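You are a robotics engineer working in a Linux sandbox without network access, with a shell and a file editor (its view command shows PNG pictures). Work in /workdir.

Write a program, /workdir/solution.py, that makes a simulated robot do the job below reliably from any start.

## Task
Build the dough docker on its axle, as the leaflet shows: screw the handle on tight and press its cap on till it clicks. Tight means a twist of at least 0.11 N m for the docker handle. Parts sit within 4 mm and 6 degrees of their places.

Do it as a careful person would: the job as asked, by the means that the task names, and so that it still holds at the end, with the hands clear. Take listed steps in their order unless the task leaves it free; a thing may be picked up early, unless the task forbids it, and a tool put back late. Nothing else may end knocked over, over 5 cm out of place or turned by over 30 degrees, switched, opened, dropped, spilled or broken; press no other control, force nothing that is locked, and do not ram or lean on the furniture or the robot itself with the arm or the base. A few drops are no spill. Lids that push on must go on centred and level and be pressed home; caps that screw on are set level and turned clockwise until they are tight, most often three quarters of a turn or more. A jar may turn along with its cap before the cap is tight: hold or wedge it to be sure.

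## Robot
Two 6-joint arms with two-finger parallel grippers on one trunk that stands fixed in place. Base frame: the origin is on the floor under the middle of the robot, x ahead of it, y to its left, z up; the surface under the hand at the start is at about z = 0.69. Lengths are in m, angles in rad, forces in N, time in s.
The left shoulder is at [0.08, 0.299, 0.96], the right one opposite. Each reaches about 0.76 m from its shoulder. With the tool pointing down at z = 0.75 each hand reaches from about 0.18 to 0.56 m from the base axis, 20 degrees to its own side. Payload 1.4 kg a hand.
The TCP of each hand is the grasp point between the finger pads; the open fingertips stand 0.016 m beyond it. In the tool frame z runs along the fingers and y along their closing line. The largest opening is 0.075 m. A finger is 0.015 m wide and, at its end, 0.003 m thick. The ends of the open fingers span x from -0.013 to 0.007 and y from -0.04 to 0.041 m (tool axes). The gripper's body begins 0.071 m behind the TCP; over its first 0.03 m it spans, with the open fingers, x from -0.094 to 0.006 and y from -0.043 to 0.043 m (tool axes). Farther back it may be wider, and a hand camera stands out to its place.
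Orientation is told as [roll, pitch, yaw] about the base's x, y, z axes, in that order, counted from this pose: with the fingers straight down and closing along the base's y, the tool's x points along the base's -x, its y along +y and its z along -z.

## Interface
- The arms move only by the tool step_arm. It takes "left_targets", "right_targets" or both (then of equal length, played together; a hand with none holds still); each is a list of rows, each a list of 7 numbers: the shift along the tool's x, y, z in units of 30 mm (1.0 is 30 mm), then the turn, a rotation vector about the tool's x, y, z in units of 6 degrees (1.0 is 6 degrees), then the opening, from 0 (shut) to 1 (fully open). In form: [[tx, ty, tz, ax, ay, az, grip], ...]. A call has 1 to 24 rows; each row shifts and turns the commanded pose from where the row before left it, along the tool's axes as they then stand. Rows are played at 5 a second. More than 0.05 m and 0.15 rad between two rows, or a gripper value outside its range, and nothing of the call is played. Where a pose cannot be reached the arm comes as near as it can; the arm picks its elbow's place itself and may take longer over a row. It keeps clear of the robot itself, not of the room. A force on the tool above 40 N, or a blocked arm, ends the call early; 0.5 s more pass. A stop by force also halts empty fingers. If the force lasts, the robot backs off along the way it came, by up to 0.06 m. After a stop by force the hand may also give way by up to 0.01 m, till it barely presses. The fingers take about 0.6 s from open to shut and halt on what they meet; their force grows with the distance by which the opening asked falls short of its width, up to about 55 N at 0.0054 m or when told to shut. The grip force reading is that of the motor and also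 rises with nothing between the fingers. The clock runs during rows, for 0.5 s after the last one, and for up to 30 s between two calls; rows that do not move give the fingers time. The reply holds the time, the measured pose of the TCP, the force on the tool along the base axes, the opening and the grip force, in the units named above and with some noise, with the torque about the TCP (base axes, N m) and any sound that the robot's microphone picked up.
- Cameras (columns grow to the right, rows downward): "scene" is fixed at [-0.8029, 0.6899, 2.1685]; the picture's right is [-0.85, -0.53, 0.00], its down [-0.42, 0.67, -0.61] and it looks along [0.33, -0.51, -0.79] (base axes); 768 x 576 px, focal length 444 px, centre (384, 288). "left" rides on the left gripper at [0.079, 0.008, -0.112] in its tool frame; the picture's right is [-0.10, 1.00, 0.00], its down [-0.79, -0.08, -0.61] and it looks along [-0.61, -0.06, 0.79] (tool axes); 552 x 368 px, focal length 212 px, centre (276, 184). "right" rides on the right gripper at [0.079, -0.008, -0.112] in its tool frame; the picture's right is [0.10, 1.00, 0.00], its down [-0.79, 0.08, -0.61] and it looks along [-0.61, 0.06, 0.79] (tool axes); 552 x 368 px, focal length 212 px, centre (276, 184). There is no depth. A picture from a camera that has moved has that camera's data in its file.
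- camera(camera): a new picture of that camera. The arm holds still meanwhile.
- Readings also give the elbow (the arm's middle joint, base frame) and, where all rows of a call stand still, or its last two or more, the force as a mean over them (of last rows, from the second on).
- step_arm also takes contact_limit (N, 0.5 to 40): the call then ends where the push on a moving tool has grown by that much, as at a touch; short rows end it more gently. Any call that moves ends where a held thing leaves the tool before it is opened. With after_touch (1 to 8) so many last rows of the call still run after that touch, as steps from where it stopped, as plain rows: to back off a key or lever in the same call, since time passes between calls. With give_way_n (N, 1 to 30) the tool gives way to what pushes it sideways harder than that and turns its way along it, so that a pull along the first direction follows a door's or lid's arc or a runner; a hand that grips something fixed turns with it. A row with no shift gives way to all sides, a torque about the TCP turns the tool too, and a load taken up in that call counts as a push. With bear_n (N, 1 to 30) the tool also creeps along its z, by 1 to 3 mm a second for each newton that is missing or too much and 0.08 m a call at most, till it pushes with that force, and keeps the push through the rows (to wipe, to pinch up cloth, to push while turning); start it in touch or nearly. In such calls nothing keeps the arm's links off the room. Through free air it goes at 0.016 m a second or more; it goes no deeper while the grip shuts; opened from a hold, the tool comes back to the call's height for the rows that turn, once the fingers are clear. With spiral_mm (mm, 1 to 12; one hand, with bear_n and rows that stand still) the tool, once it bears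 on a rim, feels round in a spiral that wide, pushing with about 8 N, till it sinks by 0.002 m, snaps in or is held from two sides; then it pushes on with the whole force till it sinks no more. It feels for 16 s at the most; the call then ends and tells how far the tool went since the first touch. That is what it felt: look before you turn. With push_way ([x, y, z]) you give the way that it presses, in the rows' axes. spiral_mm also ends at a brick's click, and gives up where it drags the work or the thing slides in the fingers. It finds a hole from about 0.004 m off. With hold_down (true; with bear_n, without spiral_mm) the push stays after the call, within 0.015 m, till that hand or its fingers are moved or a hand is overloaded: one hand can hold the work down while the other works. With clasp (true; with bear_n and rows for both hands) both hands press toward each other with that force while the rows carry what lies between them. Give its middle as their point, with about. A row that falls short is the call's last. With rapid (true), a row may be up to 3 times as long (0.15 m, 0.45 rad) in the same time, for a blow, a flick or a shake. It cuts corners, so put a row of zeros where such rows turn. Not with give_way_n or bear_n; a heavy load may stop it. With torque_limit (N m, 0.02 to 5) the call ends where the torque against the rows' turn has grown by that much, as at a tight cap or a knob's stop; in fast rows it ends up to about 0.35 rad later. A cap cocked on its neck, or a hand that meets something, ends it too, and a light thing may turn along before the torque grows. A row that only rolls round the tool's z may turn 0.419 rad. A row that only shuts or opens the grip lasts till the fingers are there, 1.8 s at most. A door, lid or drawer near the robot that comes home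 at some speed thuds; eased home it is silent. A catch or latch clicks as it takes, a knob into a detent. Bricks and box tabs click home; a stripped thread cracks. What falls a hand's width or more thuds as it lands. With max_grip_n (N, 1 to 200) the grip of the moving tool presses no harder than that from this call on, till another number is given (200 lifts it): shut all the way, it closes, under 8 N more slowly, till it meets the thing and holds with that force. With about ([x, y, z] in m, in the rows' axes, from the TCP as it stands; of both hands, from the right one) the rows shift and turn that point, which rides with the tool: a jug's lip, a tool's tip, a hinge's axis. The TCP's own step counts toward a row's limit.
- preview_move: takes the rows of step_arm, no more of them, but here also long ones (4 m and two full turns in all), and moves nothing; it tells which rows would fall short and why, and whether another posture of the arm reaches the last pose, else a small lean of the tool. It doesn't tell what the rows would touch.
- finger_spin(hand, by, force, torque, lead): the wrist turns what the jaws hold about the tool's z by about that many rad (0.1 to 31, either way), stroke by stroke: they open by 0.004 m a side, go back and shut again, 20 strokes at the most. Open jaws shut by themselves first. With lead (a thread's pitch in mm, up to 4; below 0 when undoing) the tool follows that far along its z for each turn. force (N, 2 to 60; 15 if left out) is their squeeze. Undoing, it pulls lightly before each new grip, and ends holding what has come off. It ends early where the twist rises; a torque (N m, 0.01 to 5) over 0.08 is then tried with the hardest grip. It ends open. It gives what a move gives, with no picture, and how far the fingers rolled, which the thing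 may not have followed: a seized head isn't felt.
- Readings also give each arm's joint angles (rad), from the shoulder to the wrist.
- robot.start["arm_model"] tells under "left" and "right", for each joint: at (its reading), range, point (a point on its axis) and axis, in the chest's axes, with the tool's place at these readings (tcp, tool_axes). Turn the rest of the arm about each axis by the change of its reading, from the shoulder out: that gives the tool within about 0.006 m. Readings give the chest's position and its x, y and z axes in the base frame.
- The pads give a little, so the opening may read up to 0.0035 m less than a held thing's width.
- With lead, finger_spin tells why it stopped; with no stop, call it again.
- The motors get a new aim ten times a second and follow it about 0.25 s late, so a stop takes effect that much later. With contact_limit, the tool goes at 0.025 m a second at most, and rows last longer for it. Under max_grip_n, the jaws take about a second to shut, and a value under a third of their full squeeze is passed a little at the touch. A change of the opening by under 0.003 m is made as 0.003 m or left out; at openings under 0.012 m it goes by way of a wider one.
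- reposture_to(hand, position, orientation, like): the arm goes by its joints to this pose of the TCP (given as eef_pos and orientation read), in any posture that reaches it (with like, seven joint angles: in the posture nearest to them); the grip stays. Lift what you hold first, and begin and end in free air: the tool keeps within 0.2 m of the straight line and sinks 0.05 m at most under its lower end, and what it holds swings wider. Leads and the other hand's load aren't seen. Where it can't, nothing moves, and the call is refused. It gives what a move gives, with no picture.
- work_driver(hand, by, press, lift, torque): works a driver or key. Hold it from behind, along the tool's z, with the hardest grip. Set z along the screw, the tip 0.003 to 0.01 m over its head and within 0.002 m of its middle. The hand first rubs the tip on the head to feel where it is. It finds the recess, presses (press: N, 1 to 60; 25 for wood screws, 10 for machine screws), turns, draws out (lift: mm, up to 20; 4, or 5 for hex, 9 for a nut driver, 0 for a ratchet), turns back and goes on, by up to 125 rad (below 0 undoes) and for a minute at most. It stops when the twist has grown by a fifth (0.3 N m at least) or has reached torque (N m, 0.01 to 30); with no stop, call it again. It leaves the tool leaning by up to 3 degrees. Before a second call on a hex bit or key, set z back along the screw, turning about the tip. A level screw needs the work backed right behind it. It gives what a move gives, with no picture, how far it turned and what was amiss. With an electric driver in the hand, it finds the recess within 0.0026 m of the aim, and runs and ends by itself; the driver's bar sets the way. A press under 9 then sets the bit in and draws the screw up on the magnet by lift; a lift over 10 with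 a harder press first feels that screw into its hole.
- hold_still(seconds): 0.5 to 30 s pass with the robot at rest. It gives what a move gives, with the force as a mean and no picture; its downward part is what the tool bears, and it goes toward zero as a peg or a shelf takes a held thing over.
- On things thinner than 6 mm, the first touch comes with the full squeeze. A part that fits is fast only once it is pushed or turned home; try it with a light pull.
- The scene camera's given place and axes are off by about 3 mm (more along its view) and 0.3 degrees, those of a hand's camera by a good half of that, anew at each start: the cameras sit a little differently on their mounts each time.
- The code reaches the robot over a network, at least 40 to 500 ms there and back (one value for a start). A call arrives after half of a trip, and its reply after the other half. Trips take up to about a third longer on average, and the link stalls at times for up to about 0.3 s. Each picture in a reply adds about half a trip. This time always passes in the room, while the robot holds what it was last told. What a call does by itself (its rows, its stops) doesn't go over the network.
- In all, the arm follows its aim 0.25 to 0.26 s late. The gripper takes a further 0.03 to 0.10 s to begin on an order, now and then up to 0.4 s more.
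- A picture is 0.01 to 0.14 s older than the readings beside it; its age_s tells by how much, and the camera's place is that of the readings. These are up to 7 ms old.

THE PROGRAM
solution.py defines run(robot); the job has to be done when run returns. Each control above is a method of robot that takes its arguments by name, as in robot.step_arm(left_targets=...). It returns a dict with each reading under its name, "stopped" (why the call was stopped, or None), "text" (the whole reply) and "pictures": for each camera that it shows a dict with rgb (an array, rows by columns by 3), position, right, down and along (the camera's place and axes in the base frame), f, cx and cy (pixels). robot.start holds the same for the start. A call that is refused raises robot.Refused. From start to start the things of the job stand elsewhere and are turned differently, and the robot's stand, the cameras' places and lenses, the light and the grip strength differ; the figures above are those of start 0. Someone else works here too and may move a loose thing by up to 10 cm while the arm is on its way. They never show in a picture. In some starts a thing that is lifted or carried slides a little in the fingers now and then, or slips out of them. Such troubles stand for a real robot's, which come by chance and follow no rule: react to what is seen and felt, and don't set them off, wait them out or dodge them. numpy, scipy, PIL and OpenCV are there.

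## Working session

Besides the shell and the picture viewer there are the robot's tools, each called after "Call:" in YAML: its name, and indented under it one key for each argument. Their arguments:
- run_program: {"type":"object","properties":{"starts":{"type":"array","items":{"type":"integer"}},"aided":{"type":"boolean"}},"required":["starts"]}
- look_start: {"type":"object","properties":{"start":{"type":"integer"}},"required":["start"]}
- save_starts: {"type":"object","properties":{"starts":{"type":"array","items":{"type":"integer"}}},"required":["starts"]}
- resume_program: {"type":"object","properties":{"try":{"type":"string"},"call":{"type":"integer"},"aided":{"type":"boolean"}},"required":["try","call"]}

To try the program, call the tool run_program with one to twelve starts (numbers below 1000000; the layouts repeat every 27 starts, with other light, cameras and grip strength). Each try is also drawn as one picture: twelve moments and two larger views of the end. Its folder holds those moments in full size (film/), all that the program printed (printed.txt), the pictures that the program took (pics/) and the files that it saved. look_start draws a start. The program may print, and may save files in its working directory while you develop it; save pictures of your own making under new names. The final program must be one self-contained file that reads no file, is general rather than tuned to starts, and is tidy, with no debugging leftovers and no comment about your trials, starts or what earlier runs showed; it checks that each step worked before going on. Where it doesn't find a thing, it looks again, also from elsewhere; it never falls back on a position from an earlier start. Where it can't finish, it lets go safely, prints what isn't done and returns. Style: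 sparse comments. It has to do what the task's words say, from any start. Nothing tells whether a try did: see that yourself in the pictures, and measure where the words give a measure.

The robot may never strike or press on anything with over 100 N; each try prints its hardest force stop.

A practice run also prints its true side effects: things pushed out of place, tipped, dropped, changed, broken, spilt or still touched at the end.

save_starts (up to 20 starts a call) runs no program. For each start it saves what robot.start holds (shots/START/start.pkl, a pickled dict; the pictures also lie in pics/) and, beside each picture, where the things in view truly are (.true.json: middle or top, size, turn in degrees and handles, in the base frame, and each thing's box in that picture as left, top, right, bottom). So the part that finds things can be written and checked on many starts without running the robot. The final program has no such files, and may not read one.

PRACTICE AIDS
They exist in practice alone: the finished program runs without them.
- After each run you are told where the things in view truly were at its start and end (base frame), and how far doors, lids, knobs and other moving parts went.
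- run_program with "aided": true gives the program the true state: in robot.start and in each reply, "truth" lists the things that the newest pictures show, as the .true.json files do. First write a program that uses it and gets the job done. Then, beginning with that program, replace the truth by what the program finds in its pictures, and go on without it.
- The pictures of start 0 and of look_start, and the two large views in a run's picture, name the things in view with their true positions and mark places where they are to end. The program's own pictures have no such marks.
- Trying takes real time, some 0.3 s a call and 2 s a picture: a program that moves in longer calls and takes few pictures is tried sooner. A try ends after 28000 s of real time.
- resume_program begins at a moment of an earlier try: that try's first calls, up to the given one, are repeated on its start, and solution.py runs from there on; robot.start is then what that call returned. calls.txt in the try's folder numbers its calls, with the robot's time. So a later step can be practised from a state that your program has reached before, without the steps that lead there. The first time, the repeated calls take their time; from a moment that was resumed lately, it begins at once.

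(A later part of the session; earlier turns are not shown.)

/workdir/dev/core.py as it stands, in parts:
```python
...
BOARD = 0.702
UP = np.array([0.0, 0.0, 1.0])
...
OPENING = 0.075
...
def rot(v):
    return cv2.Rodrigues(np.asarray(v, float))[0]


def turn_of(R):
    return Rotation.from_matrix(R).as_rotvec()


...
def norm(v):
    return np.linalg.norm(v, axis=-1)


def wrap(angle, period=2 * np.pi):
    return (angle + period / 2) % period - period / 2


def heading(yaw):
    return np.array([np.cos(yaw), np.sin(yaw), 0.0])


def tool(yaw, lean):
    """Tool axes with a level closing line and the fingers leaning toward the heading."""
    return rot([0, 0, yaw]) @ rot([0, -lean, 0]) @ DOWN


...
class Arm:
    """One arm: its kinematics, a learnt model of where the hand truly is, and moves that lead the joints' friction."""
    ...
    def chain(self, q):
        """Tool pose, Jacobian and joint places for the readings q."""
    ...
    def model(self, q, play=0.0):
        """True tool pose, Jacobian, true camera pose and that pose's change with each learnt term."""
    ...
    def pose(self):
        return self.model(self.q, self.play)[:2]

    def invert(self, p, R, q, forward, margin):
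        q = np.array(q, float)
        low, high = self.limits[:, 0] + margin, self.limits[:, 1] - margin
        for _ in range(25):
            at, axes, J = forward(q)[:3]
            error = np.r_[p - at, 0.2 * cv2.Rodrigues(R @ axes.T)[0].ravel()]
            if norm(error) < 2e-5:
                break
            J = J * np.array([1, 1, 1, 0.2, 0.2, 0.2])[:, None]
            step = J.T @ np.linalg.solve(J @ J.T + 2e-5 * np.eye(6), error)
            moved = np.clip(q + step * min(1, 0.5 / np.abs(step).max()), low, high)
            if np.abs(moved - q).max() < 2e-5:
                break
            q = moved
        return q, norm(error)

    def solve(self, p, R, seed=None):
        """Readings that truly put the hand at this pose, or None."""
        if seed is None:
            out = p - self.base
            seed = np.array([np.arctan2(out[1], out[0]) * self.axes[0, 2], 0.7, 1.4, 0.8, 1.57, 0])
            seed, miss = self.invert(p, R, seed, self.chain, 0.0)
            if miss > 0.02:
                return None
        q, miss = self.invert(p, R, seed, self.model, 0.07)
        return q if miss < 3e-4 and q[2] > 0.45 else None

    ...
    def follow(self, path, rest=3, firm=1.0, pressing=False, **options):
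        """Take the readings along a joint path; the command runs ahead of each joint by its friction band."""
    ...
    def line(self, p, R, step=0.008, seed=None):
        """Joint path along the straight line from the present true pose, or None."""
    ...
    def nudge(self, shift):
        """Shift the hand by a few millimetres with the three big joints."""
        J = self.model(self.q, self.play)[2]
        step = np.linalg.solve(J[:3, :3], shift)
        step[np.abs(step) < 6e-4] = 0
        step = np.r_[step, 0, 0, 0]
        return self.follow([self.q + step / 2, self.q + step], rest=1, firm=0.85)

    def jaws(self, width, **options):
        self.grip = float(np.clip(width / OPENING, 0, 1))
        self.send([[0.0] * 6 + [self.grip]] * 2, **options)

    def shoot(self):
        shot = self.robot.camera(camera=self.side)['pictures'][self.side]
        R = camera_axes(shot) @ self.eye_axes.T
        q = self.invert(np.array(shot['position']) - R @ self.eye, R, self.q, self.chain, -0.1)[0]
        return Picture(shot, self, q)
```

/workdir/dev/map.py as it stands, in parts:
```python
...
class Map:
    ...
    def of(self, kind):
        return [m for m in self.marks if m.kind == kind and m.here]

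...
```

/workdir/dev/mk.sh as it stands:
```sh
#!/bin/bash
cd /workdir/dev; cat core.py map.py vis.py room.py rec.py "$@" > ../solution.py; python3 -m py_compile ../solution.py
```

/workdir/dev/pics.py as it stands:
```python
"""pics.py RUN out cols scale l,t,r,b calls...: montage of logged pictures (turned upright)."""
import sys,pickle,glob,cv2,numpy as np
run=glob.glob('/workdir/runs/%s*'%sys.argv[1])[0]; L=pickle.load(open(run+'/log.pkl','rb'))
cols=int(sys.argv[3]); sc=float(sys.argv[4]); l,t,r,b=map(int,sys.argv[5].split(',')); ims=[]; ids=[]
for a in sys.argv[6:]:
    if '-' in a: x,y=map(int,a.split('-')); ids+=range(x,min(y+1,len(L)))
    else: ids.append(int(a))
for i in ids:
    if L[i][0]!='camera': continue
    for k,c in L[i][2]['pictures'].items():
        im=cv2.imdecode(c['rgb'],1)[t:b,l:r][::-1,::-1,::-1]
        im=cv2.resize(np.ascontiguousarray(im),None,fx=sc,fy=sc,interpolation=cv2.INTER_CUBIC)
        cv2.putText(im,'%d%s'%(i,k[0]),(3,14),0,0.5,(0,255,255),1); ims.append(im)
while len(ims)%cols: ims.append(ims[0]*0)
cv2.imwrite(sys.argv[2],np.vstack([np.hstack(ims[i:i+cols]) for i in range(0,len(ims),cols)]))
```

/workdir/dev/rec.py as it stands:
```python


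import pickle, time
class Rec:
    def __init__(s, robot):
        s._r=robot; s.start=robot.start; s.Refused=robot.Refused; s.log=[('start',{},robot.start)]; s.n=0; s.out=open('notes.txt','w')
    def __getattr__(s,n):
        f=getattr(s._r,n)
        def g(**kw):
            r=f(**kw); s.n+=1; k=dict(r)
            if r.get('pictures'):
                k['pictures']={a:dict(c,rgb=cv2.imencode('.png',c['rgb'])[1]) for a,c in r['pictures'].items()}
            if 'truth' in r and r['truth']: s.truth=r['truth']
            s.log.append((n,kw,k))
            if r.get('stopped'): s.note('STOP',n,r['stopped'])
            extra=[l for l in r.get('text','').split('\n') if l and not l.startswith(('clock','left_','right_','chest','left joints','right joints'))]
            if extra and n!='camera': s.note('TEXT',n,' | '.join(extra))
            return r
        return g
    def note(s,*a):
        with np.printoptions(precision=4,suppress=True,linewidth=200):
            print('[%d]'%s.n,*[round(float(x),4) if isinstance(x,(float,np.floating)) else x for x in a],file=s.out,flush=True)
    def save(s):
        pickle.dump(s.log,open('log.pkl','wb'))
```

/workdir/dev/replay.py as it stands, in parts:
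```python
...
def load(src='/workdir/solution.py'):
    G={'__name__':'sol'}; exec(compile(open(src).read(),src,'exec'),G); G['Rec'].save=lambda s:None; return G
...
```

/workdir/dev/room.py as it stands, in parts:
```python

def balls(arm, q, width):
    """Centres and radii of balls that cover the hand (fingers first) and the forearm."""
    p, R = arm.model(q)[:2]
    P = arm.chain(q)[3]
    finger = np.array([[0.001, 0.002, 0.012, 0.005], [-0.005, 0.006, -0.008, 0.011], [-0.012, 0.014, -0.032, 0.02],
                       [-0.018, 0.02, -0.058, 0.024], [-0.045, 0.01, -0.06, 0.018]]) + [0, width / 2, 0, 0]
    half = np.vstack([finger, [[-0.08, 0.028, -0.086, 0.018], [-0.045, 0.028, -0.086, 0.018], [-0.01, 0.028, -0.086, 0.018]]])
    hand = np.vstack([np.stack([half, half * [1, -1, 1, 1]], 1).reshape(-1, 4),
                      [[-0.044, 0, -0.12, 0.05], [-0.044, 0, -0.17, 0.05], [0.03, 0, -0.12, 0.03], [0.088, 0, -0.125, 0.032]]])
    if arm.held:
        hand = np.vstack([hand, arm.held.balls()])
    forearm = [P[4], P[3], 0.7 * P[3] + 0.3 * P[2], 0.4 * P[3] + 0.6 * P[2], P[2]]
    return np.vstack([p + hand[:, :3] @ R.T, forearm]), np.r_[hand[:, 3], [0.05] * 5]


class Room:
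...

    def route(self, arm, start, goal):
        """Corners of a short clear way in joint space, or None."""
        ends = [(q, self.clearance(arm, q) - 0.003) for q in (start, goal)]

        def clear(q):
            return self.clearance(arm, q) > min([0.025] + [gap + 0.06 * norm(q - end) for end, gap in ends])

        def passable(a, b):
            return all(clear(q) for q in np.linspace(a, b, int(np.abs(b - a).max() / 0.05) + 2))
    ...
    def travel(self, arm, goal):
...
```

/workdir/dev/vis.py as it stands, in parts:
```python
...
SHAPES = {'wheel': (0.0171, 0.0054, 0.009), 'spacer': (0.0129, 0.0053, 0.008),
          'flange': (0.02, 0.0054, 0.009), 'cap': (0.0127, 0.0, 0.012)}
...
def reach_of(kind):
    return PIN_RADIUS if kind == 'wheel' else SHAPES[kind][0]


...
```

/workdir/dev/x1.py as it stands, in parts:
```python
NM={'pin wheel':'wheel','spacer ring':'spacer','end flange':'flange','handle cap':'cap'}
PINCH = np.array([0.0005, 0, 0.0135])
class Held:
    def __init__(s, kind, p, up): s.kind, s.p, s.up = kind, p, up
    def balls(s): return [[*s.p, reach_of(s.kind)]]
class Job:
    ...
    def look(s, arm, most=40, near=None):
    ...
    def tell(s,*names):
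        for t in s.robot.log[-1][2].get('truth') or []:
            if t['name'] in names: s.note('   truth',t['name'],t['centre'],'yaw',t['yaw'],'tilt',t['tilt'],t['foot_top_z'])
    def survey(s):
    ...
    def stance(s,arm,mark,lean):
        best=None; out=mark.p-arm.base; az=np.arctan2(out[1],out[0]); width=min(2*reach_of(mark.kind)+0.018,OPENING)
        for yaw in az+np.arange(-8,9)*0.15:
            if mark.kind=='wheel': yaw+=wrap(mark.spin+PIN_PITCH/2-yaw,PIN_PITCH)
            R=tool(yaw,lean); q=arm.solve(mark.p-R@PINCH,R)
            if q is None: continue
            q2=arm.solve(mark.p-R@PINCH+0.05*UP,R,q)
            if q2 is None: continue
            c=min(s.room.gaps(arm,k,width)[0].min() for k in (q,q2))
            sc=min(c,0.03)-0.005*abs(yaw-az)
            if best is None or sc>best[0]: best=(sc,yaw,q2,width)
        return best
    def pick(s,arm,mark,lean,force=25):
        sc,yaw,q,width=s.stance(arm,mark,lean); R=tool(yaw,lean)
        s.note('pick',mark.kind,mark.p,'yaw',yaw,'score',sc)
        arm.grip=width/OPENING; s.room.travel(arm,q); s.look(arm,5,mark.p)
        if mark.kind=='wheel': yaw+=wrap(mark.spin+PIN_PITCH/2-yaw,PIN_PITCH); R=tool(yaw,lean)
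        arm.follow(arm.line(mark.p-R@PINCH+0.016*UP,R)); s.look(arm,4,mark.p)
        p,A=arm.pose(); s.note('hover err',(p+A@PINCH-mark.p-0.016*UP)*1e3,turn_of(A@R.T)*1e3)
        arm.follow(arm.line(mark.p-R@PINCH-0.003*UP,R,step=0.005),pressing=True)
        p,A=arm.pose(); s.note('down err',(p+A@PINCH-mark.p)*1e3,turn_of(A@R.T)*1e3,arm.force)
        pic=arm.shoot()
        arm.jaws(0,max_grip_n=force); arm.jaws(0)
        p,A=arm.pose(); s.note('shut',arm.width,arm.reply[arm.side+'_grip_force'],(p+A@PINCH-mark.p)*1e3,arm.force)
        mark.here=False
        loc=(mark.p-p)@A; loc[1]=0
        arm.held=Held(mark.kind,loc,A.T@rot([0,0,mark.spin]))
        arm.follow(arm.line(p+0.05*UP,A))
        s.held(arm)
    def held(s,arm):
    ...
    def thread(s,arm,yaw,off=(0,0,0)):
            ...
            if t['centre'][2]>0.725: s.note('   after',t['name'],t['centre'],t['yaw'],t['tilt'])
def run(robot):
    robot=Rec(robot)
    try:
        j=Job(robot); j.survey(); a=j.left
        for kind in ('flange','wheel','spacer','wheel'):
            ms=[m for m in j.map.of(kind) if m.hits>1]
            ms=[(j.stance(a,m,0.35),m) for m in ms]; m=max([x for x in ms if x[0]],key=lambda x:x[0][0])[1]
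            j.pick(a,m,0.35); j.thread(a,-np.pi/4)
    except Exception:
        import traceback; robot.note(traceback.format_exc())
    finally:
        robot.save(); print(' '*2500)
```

```bash
cd /workdir; python3 - <<'E'
s=open('dev/room.py').read()
a=s.index("def balls"); b=s.index("    def route")
s=s[:a]+'''def hand_balls(width):
    """Centres (tool axes) and radii of balls that cover the hand, fingertips first."""
    finger = np.array([[0.001, 0.002, 0.012, 0.005], [-0.005, 0.006, -0.008, 0.011], [-0.012, 0.014, -0.032, 0.02],
                       [-0.018, 0.02, -0.058, 0.022], [-0.045, 0.01, -0.06, 0.018]]) + [0, width / 2, 0, 0]
    half = np.vstack([finger, [[x, 0.028, -0.086, 0.018] for x in (-0.08, -0.045, -0.01)]])
    body = [[-0.044, 0, -0.12, 0.045], [-0.044, 0, -0.17, 0.045], [0.03, 0, -0.12, 0.03], [0.088, 0, -0.125, 0.032]]
    return np.vstack([np.stack([half, half * [1, -1, 1, 1]], 1).reshape(-1, 4), body])


def arm_balls(arm, q, width):
    """Balls over the hand, its load and the forearm: true centres, centres as read, and radii."""
    hand = np.vstack([hand_balls(width)] + ([arm.held.ball()] if arm.held else []))
    read, read_axes, _, P = arm.chain(q)
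    p, R = arm.model(q)[:2]
    forearm = [P[4], P[3], 0.7 * P[3] + 0.3 * P[2], 0.4 * P[3] + 0.6 * P[2]]
    return (np.vstack([p + hand[:, :3] @ R.T, forearm]), np.vstack([read + hand[:, :3] @ read_axes.T, forearm]),
            np.r_[hand[:, 3], [0.05] * 4])


def outside(*sides):
    """Distance from a box or post, given the distances beyond each pair of its sides."""
    sides = np.stack(np.broadcast_arrays(*sides), -1)
    return norm(np.maximum(sides, 0)) + np.minimum(sides.max(-1), 0)


class Room:
    """What the arms must keep clear of, and routes round it."""

    TUCKED = np.array([-0.15, 1.7, 1.2])

    def __init__(self, arms):
        self.arms, self.posts, self.axle = arms, {}, None

    def gaps(self, arm, q, width=None, but=()):
        """Each ball's distance from the posts, the leaflet and the robot itself; then its height over the board."""
        centres, read, radii = arm_balls(arm, q, width or (arm.width if arm.held else arm.grip * OPENING))
        x, y, z = read.T
        gaps = [outside(x - 0.145, np.abs(y) - 0.47, np.abs(z - 0.845) - 0.045), np.hypot(x + 0.08, y) - 0.05,
                outside(np.hypot(x - 0.06, np.abs(y) - 0.3) - 0.055, np.abs(z - 0.95) - 0.06)]
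        x, y, z = centres.T
        gaps += [outside(np.hypot(x - p[0], y - p[1]) - radius, z - top)
                 for name, (p, radius, top) in self.posts.items() if name not in but]
        if self.axle is not None:
            x, y, z = (centres - [self.axle[0] + 0.225, self.axle[1], BOARD]).T
            gaps += [np.max([0.45 * z - 0.89 * x, np.abs(y) - 0.21, z - 0.26], 0), 0.2 - x]
        other = self.arms[arm is self.arms[0]]
        if not np.array_equal(other.covered[0], other.q):
            other.covered = (other.q, *arm_balls(other, other.q, other.width))
        gaps.append((norm(centres[:, None] - other.covered[1]) - other.covered[3]).min(1) - 0.015)
        return np.min(gaps, 0) - radii, centres[:, 2] - radii - BOARD

    def clearance(self, arm, q, **how):
        return min(g.min() for g in self.gaps(arm, q, **how))

'''+s[b:]
open('dev/room.py','w').write(s)
s=open('dev/core.py').read()
s=s.replace("return q if miss < 3e-4 and q[2] > 0.45 else None","return q if miss < 3e-4 and q[2] > 0.55 else None")
s=s.replace("            q = moved\n","            q = moved\n")
s=s.replace("""        low, high = self.limits[:, 0] + margin, self.limits[:, 1] - margin
""","""        low, high = self.limits[:, 0] + margin, self.limits[:, 1] - margin
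        low[2] = 0.35
""")
open('dev/core.py','w').write(s)
E
sed -i 's/    def balls(s): return \[\[\*s.p, reach_of(s.kind)\]\]/    def ball(s): return [*s.p, reach_of(s.kind)]/' dev/x1.py; dev/mk.sh x1.py
cat > /tmp/t4.py <<'E'
import pickle,re,sys,glob,json
sys.path.insert(0,'/workdir/dev'); from replay import *
G=load(); globals().update({k:v for k,v in G.items() if k[0]!='_'})
class Rb: pass
def layout(st):
    T={}
    for s in [k for k in range(29) if k%27==st]:
      for f in glob.glob(f'/workdir/shots/{s}/pics/*.true.json'):
        for t in json.load(open(f))['things']: T[str(np.round(t['centre'],2))]=t
    T=list(T.values()); fl=max([t['centre'] for t in T if t['name']=='end flange'],key=lambda c:c[1])
    return T,np.array([fl[0]+0.105,fl[1]-0.035,0.919])
if __name__=='__main__':
  for st in range(27):
    rb=Rb(); rb.start=pickle.load(open(f'/workdir/shots/{st}/start.pkl','rb')); T,axle=layout(st)
    arms=[Arm(rb,'left'),Arm(rb,'right')]; room=Room(arms); room.axle=axle
    for a in arms: a.q=np.r_[-0.6,Room.TUCKED,1.57,0]
    room.posts={'axle':(axle,0.029,0.92),'block':(axle,0.05,0.75),'handle':(axle+[0.075,-0.325,0],0.018,0.775)}
    def best(a,p,lean,w):
        out=p-a.base; az=np.arctan2(out[1],out[0]); b=-9
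        for yaw in az+np.arange(-9,10)*0.21:
            R=tool(yaw,lean); q=a.solve(p-R@PINCH,R)
            if q is None: continue
            q2=a.solve(p-R@PINCH+0.04*UP,R,q)
            if q2 is None: continue
            b=max(b,min(room.gaps(a,k,w)[0].min() for k in (q,q2)))
            if b>0.02: break
        return b
    o=''
    for t in T:
        k=NM.get(t['name'])
        if not k: continue
        p=np.array(t['centre']); w=min(0.075,2*reach_of(k)+0.014)
        if best(arms[0],p,0.4,w)>0.012: continue
        L=[best(arms[0],p,l,w) for l in (0.0,0.2,0.4,0.6)]; R=[best(arms[1],p,l,w) for l in (0.0,0.2,0.4,0.6)]
        if k=='spacer' and max(R)>0.015: o+=' s'; continue
        o+='\n   %s %s rel %s L %s R %s'%(k,p[:2],(p-axle)[:2].round(3),[int(max(x*1e3,-99)) for x in L],[int(max(x*1e3,-99)) for x in R])
    print(st,axle[:2].round(3),len(T),o)
E
time python3 /tmp/t4.py
```

```text
0 [0.409 0.14 ] 16  s
1 [0.459 0.04 ] 16  s s s s s
2 [0.459 0.04 ] 16  s s s s s s
3 [0.459 0.14 ] 16  s s s s
4 [ 0.459 -0.01 ] 16  s s s s s s
5 [0.409 0.14 ] 16  s
6 [0.509 0.14 ] 16 
   wheel [0.677 0.458] rel [0.168 0.318] L [-99, -99, -99, -99] R [-99, -99, -99, -99]
   spacer [0.619 0.03 ] rel [ 0.11 -0.11] L [-99, -99, -99, 13] R [-99, -99, -99, -99] s
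   spacer [ 0.624 -0.11 ] rel [ 0.115 -0.25 ] L [-99, -99, -99, -99] R [-99, -99, -99, 12] s
7 [0.459 0.04 ] 16  s s s s s s
8 [0.359 0.14 ] 16 
   wheel [0.37  0.214] rel [0.011 0.074] L [-7, -13, 0, 22] R [-99, -99, -99, -24]
   flange [0.254 0.095] rel [-0.105 -0.045] L [27, 19, 6, 3] R [13, 16, 20, 28]
9 [0.409 0.14 ] 16  s
   spacer [0.489 0.09 ] rel [ 0.08 -0.05] L [10, 6, 0, -1] R [-99, -99, -3, 10]
10 [ 0.459 -0.01 ] 16  s
   wheel [0.664 0.301] rel [0.205 0.311] L [-99, -99, -99, 54] R [-99, -99, -99, -99] s s s s s
11 [0.409 0.14 ] 16  s
   wheel [0.446 0.214] rel [0.037 0.074] L [-2, -5, 4, 26] R [-99, -99, -99, -99]
12 [0.359 0.19 ] 16 
   wheel [0.2   0.344] rel [-0.159  0.154] L [-11, -18, -12, -15] R [-99, -99, -99, -99]
   flange [0.254 0.145] rel [-0.105 -0.045] L [21, 22, 4, 6] R [12, 17, 22, 26]
13 [0.509 0.09 ] 16  s
   wheel [0.624 0.473] rel [0.115 0.383] L [-99, -99, -99, 130] R [-99, -99, -99, -99] s s s s s
14 [0.459 0.04 ] 16  s s s s s
15 [0.459 0.09 ] 16  s s s s s
16 [0.459 0.09 ] 16  s s
   wheel [0.642 0.455] rel [0.183 0.365] L [-99, -99, -99, 90] R [-99, -99, -99, -99] s s s
17 [0.459 0.09 ] 16  s s s
   spacer [0.53  0.088] rel [ 0.071 -0.002] L [-15, -14, -17, -19] R [-99, -99, -99, -20] s
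18 [0.409 0.14 ] 16  s s
19 [0.359 0.14 ] 16 
   flange [0.254 0.095] rel [-0.105 -0.045] L [27, 19, 6, 3] R [13, 16, 20, 28]
20 [0.409 0.14 ] 16  s
21 [ 0.459 -0.01 ] 16  s
   wheel [0.543 0.047] rel [0.084 0.057] L [-99, -99, 3, 19] R [-99, -99, -99, -12] s s s s
   wheel [0.653 0.312] rel [0.194 0.322] L [-99, -99, -99, 70] R [-99, -99, -99, -99] s
22 [0.459 0.04 ] 16  s s s s s s
23 [0.459 0.14 ] 16  s s s
24 [0.409 0.14 ] 16  s
25 [0.409 0.14 ] 16  s s
26 [0.459 0.14 ] 16  s s
   spacer [0.512 0.128] rel [ 0.053 -0.012] L [-18, -19, -25, -26] R [-99, -99, -99, -33]
   wheel [0.632 0.515] rel [0.173 0.375] L [-99, -99, -99, 96] R [-99, -99, -99, -99] s
real	0m49.033s
user	0m49.098s
sys	0m0.067s
```

```bash
cd /workdir; python3 - <<'E'
s=open('dev/x1.py').read()
s=s.replace("az+np.arange(-8,9)*0.15","az+np.arange(-12,13)*0.15").replace("0.018,OPENING","0.016,OPENING")
s=s.replace("""        for kind in ('flange','wheel','spacer','wheel'):
            ms=[m for m in j.map.of(kind) if m.hits>1]
            ms=[(j.stance(a,m,0.35),m) for m in ms]; m=max([x for x in ms if x[0]],key=lambda x:x[0][0])[1]
            j.pick(a,m,0.35); j.thread(a,-np.pi/4)
""","""        for kind in ('flange','wheel','spacer','wheel','wheel'):
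          try:
            ms=[m for m in j.map.of(kind) if m.hits>1]
            ms=[(j.stance(a,m,0.4),m) for m in ms]; m=max([x for x in ms if x[0]],key=lambda x:x[0][0])[1]
            j.pick(a,m,0.4); j.thread(a,-np.pi/4)
          except Trouble as e:
            robot.note('TROUBLE',e); a.held=None; a.jaws(0.06)
""")
s=s.replace("arm.jaws(0,max_grip_n=force); arm.jaws(0)","arm.jaws(0,max_grip_n=force)").replace("force=25","force=35")
open('dev/x1.py','w').write(s)
E
dev/mk.sh x1.py
```

```text
(no output)
```

Call:
run_program:
  starts: [27]
  aided: true

```text
start 27: the program ran to its end; ended at 323 s after 161 calls; force stops 0; side effects: none; picture: runs/010_start27/film.png
truly, at the start (base frame, m): end flange middle [0.304, 0.175, 0.706], turned -90.0 degrees; pin wheel middle [0.328, 0.259, 0.706], turned 154.0 degrees; spacer ring middle [0.519, 0.03, 0.706], turned -56.0 degrees; pin wheel middle [0.384, 0.538, 0.706], turned -97.0 degrees; spacer ring middle [0.509, -0.04, 0.706], turned -22.0 degrees; pin wheel middle [0.508, 0.52, 0.706], turned 39.0 degrees; spacer ring middle [0.524, -0.11, 0.706], turned 12.0 degrees; pin wheel middle [0.597, 0.481, 0.706], turned 92.0 degrees; spacer ring middle [0.471, 0.04, 0.706], turned 120.0 degrees; pin wheel middle [0.434, 0.365, 0.706], turned 63.0 degrees; spacer ring middle [0.429, -0.05, 0.706], turned 80.0 degrees; pin wheel middle [0.31, 0.457, 0.706], turned -11.0 degrees; spacer ring middle [0.444, -0.12, 0.706], turned 114.0 degrees; pin wheel middle [0.288, 0.346, 0.706], turned -82.0 degrees; end flange middle [0.304, 0.095, 0.706], turned 148.0 degrees; docker handle middle [0.484, -0.185, 0.737], turned -90.0 degrees
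truly, at the end (base frame, m): end flange middle [0.312, 0.169, 0.706], turned -89.0 degrees; pin wheel middle [0.328, 0.259, 0.706], turned 154.0 degrees; spacer ring middle [0.519, 0.03, 0.706], turned -56.0 degrees; pin wheel middle [0.409, 0.14, 0.779], turned 140.0 degrees; spacer ring middle [0.509, -0.04, 0.706], turned -22.0 degrees; pin wheel middle [0.409, 0.141, 0.796], turned -28.0 degrees; spacer ring middle [0.524, -0.11, 0.706], turned 12.0 degrees; pin wheel middle [0.409, 0.14, 0.805], turned 30.0 degrees; pin wheel middle [0.434, 0.365, 0.706], turned 63.0 degrees; pin wheel middle [0.31, 0.457, 0.706], turned -11.0 degrees; spacer ring middle [0.444, -0.12, 0.706], turned 114.0 degrees; pin wheel middle [0.288, 0.346, 0.706], turned -82.0 degrees; end flange middle [0.304, 0.095, 0.706], turned 148.0 degrees; docker handle middle [0.484, -0.185, 0.737], turned -90.0 degrees; handle cap middle [0.343, 0.026, 0.708], turned -108.0 degrees; docker axle middle [0.409, 0.14, 0.81], turned -90.0 degrees
```

```bash
cd /workdir; d=$(ls -d runs/* | tail -1); echo $d; sed -n '/pick/,$p' $d/notes.txt | grep -v 'held [35]' | cut -c1-170 | head -150
```

```text
runs/010_start27
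[36] pick flange [0.304  0.1749 0.7065] yaw -0.7729 score 0.0178
[39] look left 3 new 0 err 2.72
[41] look left 1 new 0 err 0.63
[41] hover err [ 6.4806 -4.4353  2.0884] [ -6.0504 -11.03    -1.0918]
[42] down err [ 2.4938 -2.3318  0.7555] [-2.6296 -5.3166 -2.0082] [-0.7  0.6  6.6]
[44] shut 0.0384 32.5 [ 3.0166 -3.0219  0.9113] [-0.9 -0.9  4.8]
[46] held 2 q 0.5436 d [-1.0333 -0.5265  0.4494] p [0.3118 0.1695 0.7621] up [-0.0194  0.0092  0.9998] spin 0.0
[46]    truth [0.312, 0.17, 0.763] -89.0 1
[46] TROUBLE no clear way
[47] pick wheel [0.3839 0.5381 0.7065] yaw 0.6361 score 0.03
[50] look left 0 new 0 err 
[52] look left 0 new 0 err 
[52] hover err [-0.849  -1.4242 -0.9073] [-6.2982  3.4122 -2.8337]
[53] down err [ 2.2176  1.2671 -0.1544] [ 8.0708 -8.0168 -6.728 ] [-1.3 -1.   1.4]
[55] shut 0.043 32.0 [3.5053 3.4416 2.3768] [-2.  -2.   6.1]
[57] held 2 q 0.8369 d [ 0.0134 -2.043  -0.0219] p [0.3831 0.5364 0.7525] up [0.0011 0.0014 1.    ] spin 0.1317
[57]    truth [0.384, 0.534, 0.755] -98.0 11
[61] held 2 q 0.8485 d [ 0.9161 -4.9516 -0.4442] p [0.4055 0.1357 0.9274] up [-0.0009 -0.0038  1.    ] spin -0.0784
[61]    truth [0.406, 0.137, 0.929] -179.0 12
[61] over [2.7288 3.2027 1.7832] [ 4.8109 -0.2346  2.0435]
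[62] over [0.0485 0.3064 1.3975] [-0.8578 -2.9291 15.0869]
[63] held 2 q 0.8203 d [-0.6243 -1.5024  0.2646] p [0.4083 0.1372 0.9277] up [-0.0033  0.0019  1.    ] spin 0.3582
[63]    truth [0.408, 0.14, 0.93] -178.0 12
[64] down 0.008 [-1.7757 -0.9852 -0.2772] [-0.2 -0.3  1.8]
[65] held 2 q 0.7993 d [-0.2038 -0.4078  0.087 ] p [0.4066 0.1376 0.9209] up [-0.0025 -0.0001  1.    ] spin 0.3315
[65]    truth [0.407, 0.141, 0.923] -179.0 12
[66] down 0.016 [-0.7953  0.3259  0.5643] [ 0.3 -0.7 -0.5]
[67] held 2 q 0.8007 d [-0.2906 -0.0762  0.1281] p [0.4079 0.1389 0.9134] up [-0.     -0.0045  1.    ] spin 0.3377
[67]    truth [0.408, 0.142, 0.915] -179.0 13
[68] down 0.03 [ 1.6639 -1.2915  3.4296] [ 0.2 -0.3  2.2]
[69] held 2 q 0.8318 d [-0.0106 -0.5974  0.    ] p [0.4098 0.1371 0.9026] up [-0.0113  0.0014  0.9999] spin 0.3192
[69]    truth [0.411, 0.141, 0.905] -179.0 13
[70] down 0.07 [ 4.5051 -7.3383 29.8698] [-5.3  2.6 18.1]
[71] held 2 q 0.8498 d [-1.2352 -0.5521  0.5425] p [0.4136 0.1304 0.888 ] up [-0.0481  0.0456  0.9978] spin 0.3026
[71]    truth [0.414, 0.135, 0.893] -179.0 12
[71] JAM
[72] TEXT step_arm heard: thud
[74]    after pin wheel [0.409, 0.14, 0.779] 140.0 0
[74]    after docker handle [0.484, -0.185, 0.737] -90.0 0
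[74] pick spacer [ 0.4291 -0.0499  0.706 ] yaw -0.7584 score 0.03
[78] look left 4 new 0 err 1.94
[80] look left 3 new 0 err 0.85
[80] hover err [ 0.012  -0.7525 -1.0847] [ 9.249  -2.5701 -2.4704]
[81] down err [-1.9127 -0.0268  1.077 ] [ 7.3204  3.5175 -3.2374] [-1.9  1.3  6. ]
[83] shut 0.0248 32.4 [-1.055  -1.7974  0.743 ] [-0.9  1.1  4.8]
[85] held 2 q 0.2771 d [-1.4332 -0.579   0.6115] p [ 0.4245 -0.0507  0.7491] up [ 0.0182 -0.0174  0.9997] spin 0.0
[85]    truth [0.424, -0.05, 0.749] 79.0 1
[89] held 2 q 0.522 d [ 0.2268  0.1494 -0.0968] p [0.4082 0.1385 0.9251] up [-0.      0.0022  1.    ] spin 0.0
[89]    truth [0.407, 0.137, 0.926] 78.0 1
[89] over [0.2303 0.4294 2.8241] [-2.0325 -0.8521 -1.1597]
[90] held 2 q 0.5343 d [ 0.0057  0.019  -0.0024] p [0.4082 0.1385 0.925 ] up [0.0001 0.0021 1.    ] spin 0.0
[90]    truth [0.407, 0.137, 0.926] 78.0 1
[91] down 0.008 [-0.2156 -0.1271  1.4734] [ 1.1 -1.   0.5]
[92] held 2 q 0.5074 d [-0.01   -0.0381  0.0043] p [0.4085 0.1388 0.922 ] up [-0.0021  0.0021  1.    ] spin 0.0
[92]    truth [0.407, 0.138, 0.923] 77.0 1
[93] down 0.016 [ 0.4954 -0.7976  1.9294] [-0.4 -0.5  0.8]
[94] held 2 q 0.534 d [-0.2873  0.2232  0.1222] p [0.4096 0.1384 0.9145] up [-0.0087  0.0058  0.9999] spin 0.0
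[94]    truth [0.408, 0.137, 0.915] 77.0 1
[95] down 0.03 [-0.6527  0.0256  0.912 ] [0.2 0.4 1.1]
[96] held 2 q 0.7326 d [ 0.0064 -0.1666 -0.0026] p [0.4079 0.139  0.8992] up [-0.0071  0.0043  1.    ] spin 0.0
[96]    truth [0.407, 0.138, 0.9] 77.0 1
[97] down 0.07 [ 0.6575 -0.6061  1.2132] [-0.7  0.8  0.3]
[98] held 2 q 0.7158 d [ 0.0188 -0.2264 -0.0078] p [0.4091 0.1382 0.8598] up [-0.0061  0.0054  1.    ] spin 0.0
[98]    truth [0.408, 0.138, 0.86] 77.0 1
[101]    after pin wheel [0.409, 0.14, 0.779] 140.0 0
[101]    after spacer ring [0.409, 0.14, 0.788] 85.0 0
[101]    after docker handle [0.484, -0.185, 0.737] -90.0 0
[101] pick wheel [0.5079 0.52   0.7065] yaw 0.4255 score 0.0298
[104] look left 1 new 0 err 1.01
[106] look left 0 new 0 err 
[106] hover err [ 0.6875 -1.1276  1.3727] [ 1.2608 -2.5865 -0.5139]
[107] down err [ 1.5153  0.6985 -0.2216] [ 5.0391  1.0536 -3.4695] [-1.9 -2.1  1.8]
[109] shut 0.0328 32.1 [7.9538 4.7246 3.8632] [-2.1 -1.3  1.5]
[111] held 2 q 0.6328 d [-1.2065 -0.2161  0.5434] p [0.502  0.5175 0.7456] up [0.0333 0.0154 0.9993] spin -0.0006
[111]    truth [0.409, 0.14, 0.779] 140.0 0
[111]    truth [0.503, 0.518, 0.745] 39.0 2
[115] held 2 q 0.7343 d [ 0.348  -0.5083 -0.1613] p [0.4075 0.1406 0.9278] up [ 0.0026 -0.0022  1.    ] spin -0.0101
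[115]    truth [0.409, 0.14, 0.779] 140.0 0
[115]    truth [0.408, 0.139, 0.927] -30.0 1
[115] over [ 0.6869 -1.6089  1.2785] [ 2.8271  3.7031 -1.9632]
[116] over [ 0.0584 -1.1306  2.4711] [ 2.7475  3.6535 -2.2075]
[117] over [-1.0913 -0.4524  1.5302] [ 1.2225  0.3713 -3.8061]
[118] over [-0.9617 -0.3234  1.5251] [ 0.0852 -0.3931 -4.7148]
[119] over [-0.8309 -0.2476  1.6589] [-0.0929 -0.4241 -4.3853]
[121] held 2 q 0.7301 d [-0.0409 -0.0494  0.0181] p [0.4079 0.1391 0.926 ] up [0.0014 0.     1.    ] spin -0.0119
[121]    truth [0.409, 0.14, 0.779] 140.0 0
[121]    truth [0.409, 0.138, 0.926] -30.0 1
[122] down 0.008 [0.0774 0.7469 0.5905] [-0.8 -0.4  0.1]
[123] held 2 q 0.715 d [ 0.0073  0.0296 -0.003 ] p [0.4084 0.1395 0.9219] up [ 0.0023 -0.0034  1.    ] spin -0.0104
[123]    truth [0.409, 0.14, 0.779] 140.0 0
[123]    truth [0.409, 0.138, 0.921] -30.0 1
[124] down 0.016 [-0.2224  0.1069  0.2765] [0.6 0.2 1.5]
[125] held 2 q 0.7123 d [-0.0461 -0.0436  0.0205] p [0.4084 0.1388 0.9134] up [ 0.0061 -0.002   1.    ] spin -0.0109
[125]    truth [0.409, 0.14, 0.78] 140.0 0
[125]    truth [0.409, 0.138, 0.913] -30.0 1
[126] down 0.03 [-0.0105  0.428  -0.3927] [ 1.  -0.8  1.2]
[127] held 2 q 0.7408 d [-0.122   0.0763  0.0557] p [0.4085 0.1393 0.8984] up [ 0.0082 -0.0042  1.    ] spin -0.0097
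[127]    truth [0.409, 0.139, 0.78] 140.0 0
[127]    truth [0.409, 0.138, 0.898] -30.0 1
[128] down 0.07 [-0.3511  0.4247  0.0404] [0.3 0.  1.2]
[129] held 2 q 0.667 d [-0.0082  0.1242  0.0047] p [0.4084 0.1394 0.859 ] up [ 0.0105 -0.0049  0.9999] spin -0.0048
[129]    truth [0.409, 0.139, 0.78] 140.0 1
[129]    truth [0.409, 0.138, 0.859] -30.0 2
[132]    after pin wheel [0.409, 0.14, 0.779] 140.0 0
[132]    after pin wheel [0.409, 0.14, 0.796] -28.0 0
[132]    after spacer ring [0.409, 0.14, 0.788] 85.0 0
[132]    after docker handle [0.484, -0.185, 0.737] -90.0 0
[132] pick wheel [0.597  0.481  0.7065] yaw 0.2693 score 0.0297
[135] look left 1 new 0 err 0.27
[137] look left 0 new 0 err 
[137] hover err [-0.4496 -0.1521 -0.8212] [-3.8844  2.6676  1.705 ]
[138] down err [-1.0362  0.7311 -0.254 ] [-0.2145  3.4964 -7.2612] [-1.9 -0.7  3.8]
[140] shut 0.0532 32.7 [ 1.3745  2.2108 -0.5889] [-1.8 -0.5  2.2]
[142] held 2 q 0.7525 d [ 0.3237  0.0396 -0.14  ] p [0.592  0.4804 0.7454] up [0.0251 0.0129 0.9996] spin 0.3557
[142]    truth [0.409, 0.14, 0.779] 140.0 0
[142]    truth [0.409, 0.14, 0.796] -28.0 0
[142]    truth [0.595, 0.481, 0.745] 91.0 1
[146] held 2 q 0.81 d [-1.6612 -0.2895  0.7179] p [0.4091 0.1377 0.9289] up [-0.0032 -0.0021  1.    ] spin 0.0031
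[146]    truth [0.409, 0.14, 0.779] 140.0 0
[146]    truth [0.409, 0.14, 0.796] -28.0 0
[146]    truth [0.409, 0.135, 0.929] 30.0 1
[146] over [-0.7003  1.5913  0.1731] [ 2.788  -3.2272  0.0609]
[147] over [-0.2928  2.1715 -0.0288] [-1.0907 -1.5175 -1.5549]
[148] over [-0.2837  2.1248 -0.0792] [-1.2981 -1.3458 -0.5339]
[149] over [ 0.1925 -0.2358  0.7045] [-0.8504  1.5261  4.3468]
[150] held 2 q 0.7975 d [-0.0353  0.016   0.0154] p [0.4082 0.1394 0.9283] up [0.001  0.0024 1.    ] spin 0.0034
[150]    truth [0.409, 0.14, 0.779] 140.0 0
[150]    truth [0.409, 0.14, 0.796] -28.0 0
[150]    truth [0.409, 0.137, 0.929] 30.0 1
[151] down 0.008 [-1.7842  0.8091 -0.2885] [0.3 0.9 0.9]
[152] held 2 q 0.7629 d [ 0.0796 -0.0053 -0.0345] p [0.4067 0.1397 0.9209] up [ 0.0042 -0.0009  1.    ] spin 0.0006
[152]    truth [0.409, 0.14, 0.78] 140.0 0
[152]    truth [0.409, 0.14, 0.797] -28.0 0
[152]    truth [0.407, 0.138, 0.921] 30.0 1
[153] down 0.016 [-1.0969  0.7093 -1.04  ] [-0.3 -0.9  1. ]
[154] held 2 q 0.7816 d [-0.2503 -0.2471  0.1069] p [0.407  0.1398 0.9113] up [ 0.0092 -0.0024  1.    ] spin -0.0112
[154]    truth [0.409, 0.14, 0.78] 140.0 0
[154]    truth [0.409, 0.14, 0.797] -28.0 0
[154]    truth [0.407, 0.138, 0.911] 30.0 1
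[155] down 0.03 [-1.2976  0.8473 -0.6196] [-0.1  0.6  0.4]
[156] held 2 q 0.7903 d [-0.0404 -0.1479  0.0166] p [0.4069 0.1396 0.8984] up [ 0.0123 -0.0063  0.9999] spin -0.014
[156]    truth [0.409, 0.139, 0.78] 140.0 1
[156]    truth [0.409, 0.14, 0.797] -28.0 1
[156]    truth [0.408, 0.138, 0.898] 30.0 1
[157] down 0.07 [-0.224   0.5013 -0.4947] [ 0.2 -0.8  0.9]
[158] held 2 q 0.7579 d [-0.0007  0.024   0.0004] p [0.4082 0.1393 0.8586] up [ 0.0134 -0.0085  0.9999] spin -0.0162
[158]    truth [0.409, 0.139, 0.78] 140.0 1
[158]    truth [0.409, 0.14, 0.797] -28.0 1
[158]    truth [0.409, 0.138, 0.858] 30.0 1
[161]    after pin wheel [0.409, 0.14, 0.779] 140.0 0
```

```bash
cd /workdir; python3 dev/pics.py 010 /tmp/v104.png 5 1.5 170,40,390,230 50 52 54 57 63 71 78 80 85 90 92 94 98 101 104 106 108 111 121 123 129 132 139 142 150
```

```text
(no output)
```

View /tmp/v104.png

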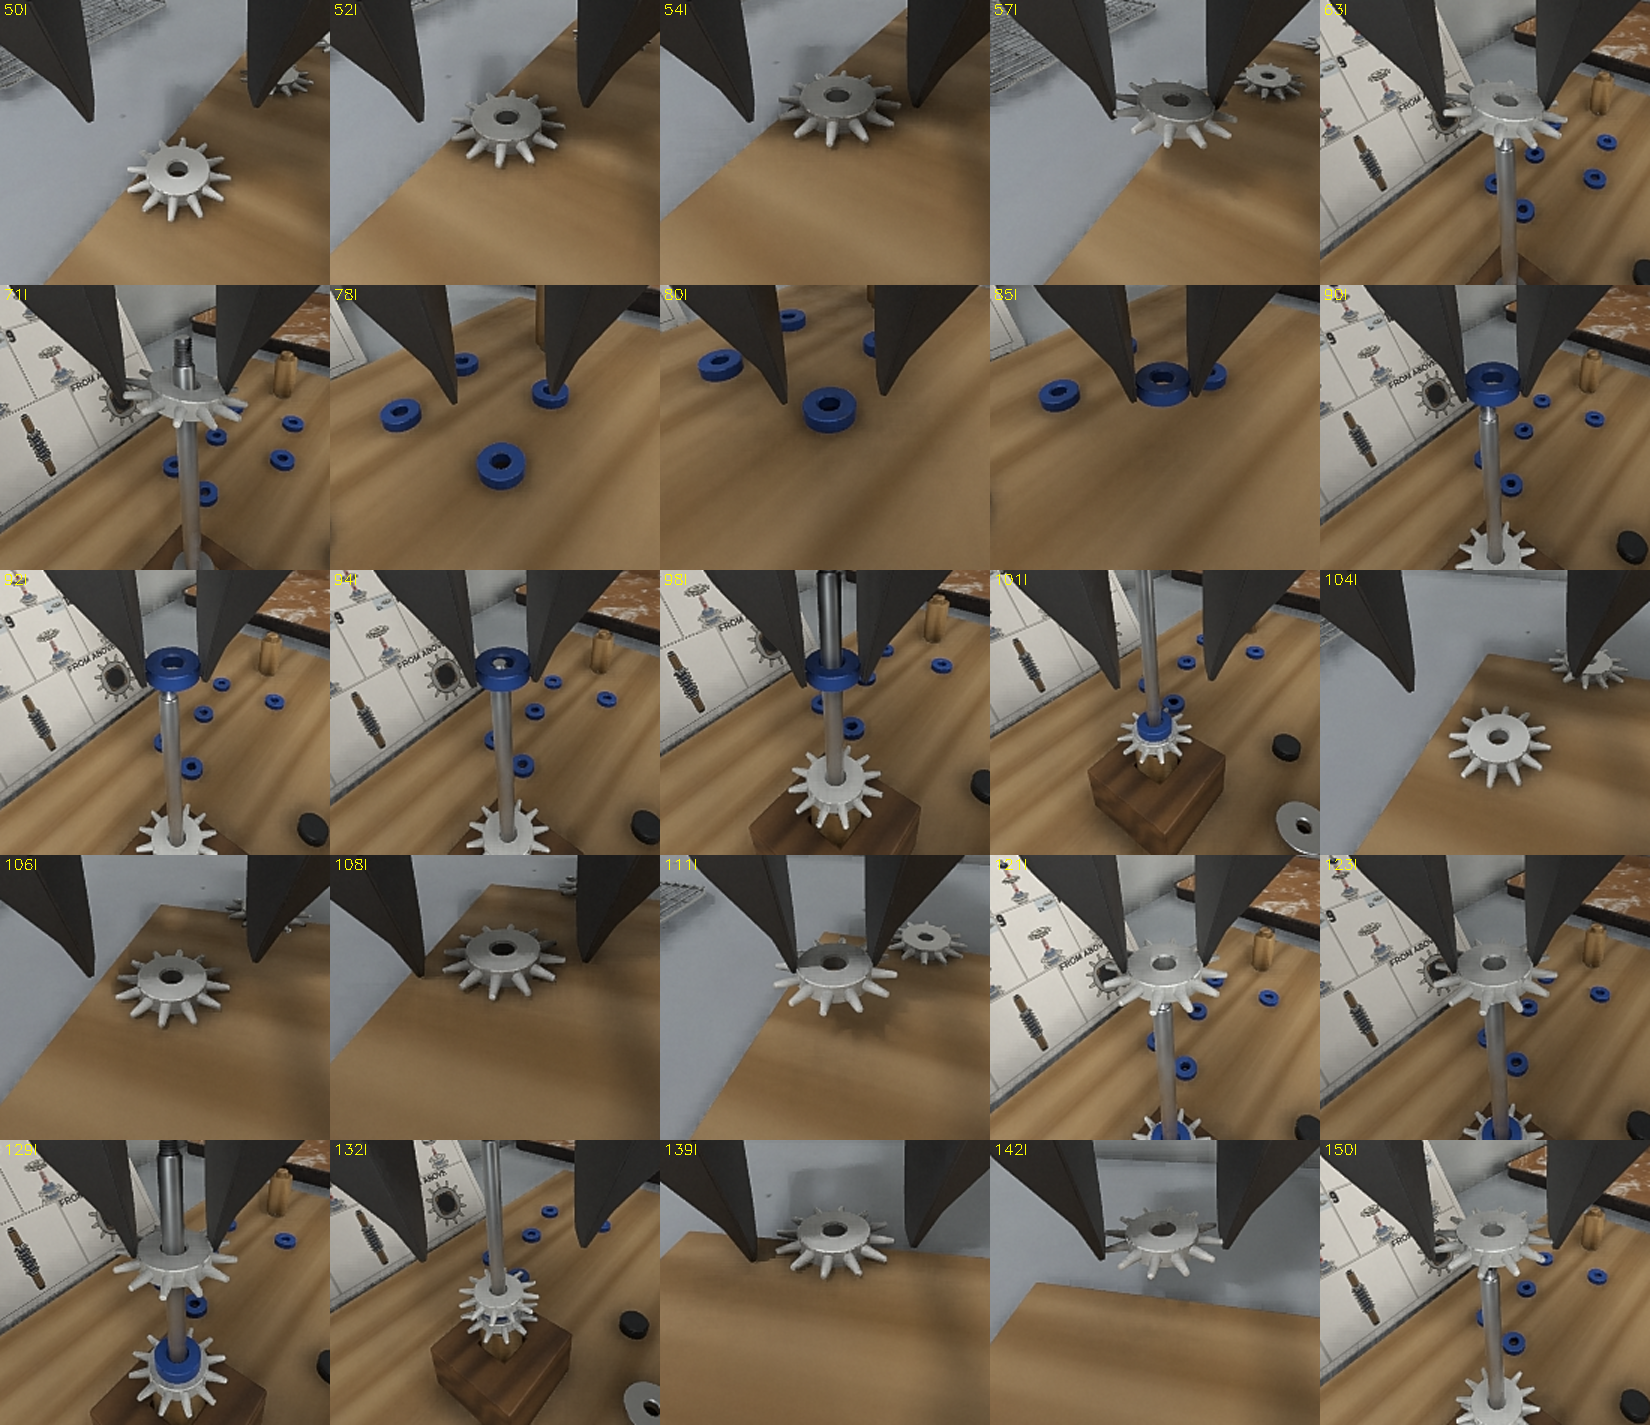

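```bash
cd /workdir; python3 - <<'E'
s=open('dev/x1.py').read()
s=s[:s.index("def run(robot)")]
open('dev/x1b.py','w').write(s)
E
cat > dev/x3.py <<'E'
SHAPES['handle']=(0.018,0,0.07)
HG=np.array([-0.004,0,0.0])
def tr(j,name):
    for n,k,r in j.robot.log[::-1]:
        for t in r.get('truth') or []:
            if t['name']==name: return t
def grab(j,arm,c,yaw,lean):
    R=tool(yaw,lean); arm.grip=0.05/OPENING; j.room.posts['handle']=(c,0.018,0.775)
    j.room.travel(arm,arm.solve(c-R@HG+0.075*UP-0.02*heading(yaw),R)); j.look(arm,6)
    arm.follow(arm.line(c-R@HG+0.02*UP-0.02*heading(yaw),R)); j.look(arm,6)
    arm.follow(arm.line(c-R@HG,R)); j.look(arm,6)
    p,A=arm.pose(); j.note('at handle',(p+A@HG-c)*1e3)
    arm.jaws(0,max_grip_n=35); j.room.posts.pop('handle')
    p,A=arm.pose(); loc=(c-p)@A; j.note('shut',arm.width,loc*1e3); loc[1]=0
    arm.held=Held('handle',loc,A.T@rot([0,0,yaw]))
    arm.follow(arm.line(p+0.04*UP,A)); arm.shoot(); j.tell('docker handle'); p,A=arm.pose(); j.note('think',p+A@loc)
def state(j,a,tag):
    p,A=a.pose(); j.note(tag,'p',p+A@HG,'yaw',np.degrees(np.arctan2(A[1,1],A[0,1])-np.pi/2).round(1),'F',a.force,'T',a.torque,'w',a.width)
def run(robot):
    robot=Rec(robot)
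    try:
        j=Job(robot); j.survey(); L,Rt=j.arms
        c=np.array(tr(j,'docker handle')['centre'])
        grab(j,Rt,c,0,0.4)
        spot=np.array([0.31,-0.07,0.737]); h=Rt.held; R=tool(np.pi/4,0.4)
        j.room.travel(Rt,Rt.solve(spot-R@h.p+0.04*UP,R)); j.look(Rt,6)
        Rt.follow(Rt.line(spot-R@h.p-0.002*UP,R,step=0.005),pressing=True); state(j,Rt,'set')
        Rt.jaws(0.05); Rt.held=None; p,A=Rt.pose(); Rt.follow(Rt.line(p+0.07*UP,A)); j.look(Rt,6); j.tell('docker handle')
        t=tr(j,'docker handle'); c=np.array(t['centre']); j.room.posts['handle']=(c,0.018,0.775)
        j.room.travel(Rt,np.r_[-0.5,Room.TUCKED,1.57,0])
        yaw=-np.pi/4+wrap(np.radians(t['yaw'])+np.pi/4,np.pi/2); lean=0.4
        grab(j,L,c,yaw,lean); h=L.held; a=L
        y0=0.3; R=tool(y0,lean); aim=j.axle+0.041*UP
        j.room.travel(a,a.solve(aim-R@h.p+0.02*UP,R)); j.look(a,6)
        a.follow(a.line(aim-R@h.p,R)); j.look(a,6)
        for i in range(5):
            p,A=a.pose(); e=aim-p-A@h.p; j.note('over',e*1e3,turn_of(A@R.T)*1e3)
            if norm(e[:2])<0.0007: break
            a.nudge(e*[1,1,0])
        a.shoot(); j.tell('docker handle','docker axle')
        for dz in (0.006,0.011,0.016,0.021):
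            p,A=a.pose(); a.follow(a.line(aim-A@h.p-dz*UP,A,step=0.003),pressing=True); state(j,a,'down %g'%dz)
            a.shoot(); j.tell('docker handle','docker axle')
        for k in range(10):
            for part in range(3):
                p,A=a.pose(); z=(p+A@h.p)[2]; path=[]; q=a.q
                for yaw in y0-np.pi/6*(part+np.arange(1,9)/8):
                    R=tool(yaw,lean); q=a.solve(np.r_[j.axle[:2],z-0.003]-R@h.p,R,q); path.append(q)
                ok=a.follow(path,pressing=True,torque_limit=0.15); state(j,a,'stroke %d.%d'%(k,part))
                if not ok: break
            a.shoot(); j.tell('docker handle','docker axle')
            if not ok: break
            a.jaws(0.052); state(j,a,'open'); path=[]; q=a.q
            for yaw in y0-np.pi/2+np.pi/2*np.arange(1,19)/18:
                R=tool(yaw,lean); q=a.solve(np.r_[j.axle[:2],z]-R@h.p,R,q); path.append(q)
            a.lead=np.clip(a.lead,-a.band,a.band); a.follow(path); state(j,a,'back'); a.shoot(); j.tell('docker handle','docker axle')
            a.jaws(0); state(j,a,'shut')
    except Exception:
        import traceback; robot.note(traceback.format_exc())
    finally:
        robot.save(); print(' '*2500)
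E
dev/mk.sh x1b.py x3.py
```

```text
(no output)
```

Call:
run_program:
  starts: [27]
  aided: true

```text
start 27: the program ran to its end; ended at 370 s after 157 calls; force stops 0; side effects: dd handle is still touched; picture: runs/011_start27/film.png
truly, at the start (base frame, m): end flange middle [0.304, 0.175, 0.706], turned -90.0 degrees; pin wheel middle [0.328, 0.259, 0.706], turned 154.0 degrees; spacer ring middle [0.519, 0.03, 0.706], turned -56.0 degrees; pin wheel middle [0.384, 0.538, 0.706], turned -97.0 degrees; spacer ring middle [0.509, -0.04, 0.706], turned -22.0 degrees; pin wheel middle [0.508, 0.52, 0.706], turned 39.0 degrees; spacer ring middle [0.524, -0.11, 0.706], turned 12.0 degrees; pin wheel middle [0.597, 0.481, 0.706], turned 92.0 degrees; spacer ring middle [0.471, 0.04, 0.706], turned 120.0 degrees; pin wheel middle [0.434, 0.365, 0.706], turned 63.0 degrees; spacer ring middle [0.429, -0.05, 0.706], turned 80.0 degrees; pin wheel middle [0.31, 0.457, 0.706], turned -11.0 degrees; spacer ring middle [0.444, -0.12, 0.706], turned 114.0 degrees; pin wheel middle [0.288, 0.346, 0.706], turned -82.0 degrees; end flange middle [0.304, 0.095, 0.706], turned 148.0 degrees; docker handle middle [0.484, -0.185, 0.737], turned -90.0 degrees
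truly, at the end (base frame, m): end flange middle [0.304, 0.175, 0.706], turned -90.0 degrees; pin wheel middle [0.328, 0.259, 0.706], turned 154.0 degrees; spacer ring middle [0.519, 0.03, 0.706], turned -56.0 degrees; pin wheel middle [0.384, 0.538, 0.706], turned -97.0 degrees; spacer ring middle [0.509, -0.04, 0.706], turned -22.0 degrees; pin wheel middle [0.508, 0.52, 0.706], turned 39.0 degrees; spacer ring middle [0.524, -0.11, 0.706], turned 12.0 degrees; pin wheel middle [0.597, 0.481, 0.706], turned 92.0 degrees; spacer ring middle [0.471, 0.04, 0.706], turned 120.0 degrees; pin wheel middle [0.434, 0.365, 0.706], turned 63.0 degrees; spacer ring middle [0.429, -0.05, 0.706], turned 80.0 degrees; pin wheel middle [0.31, 0.457, 0.706], turned -11.0 degrees; spacer ring middle [0.444, -0.12, 0.706], turned 114.0 degrees; pin wheel middle [0.288, 0.346, 0.706], turned -82.0 degrees; end flange middle [0.304, 0.095, 0.706], turned 148.0 degrees; docker handle middle [0.408, 0.141, 0.944], turned -162.0 degrees
```

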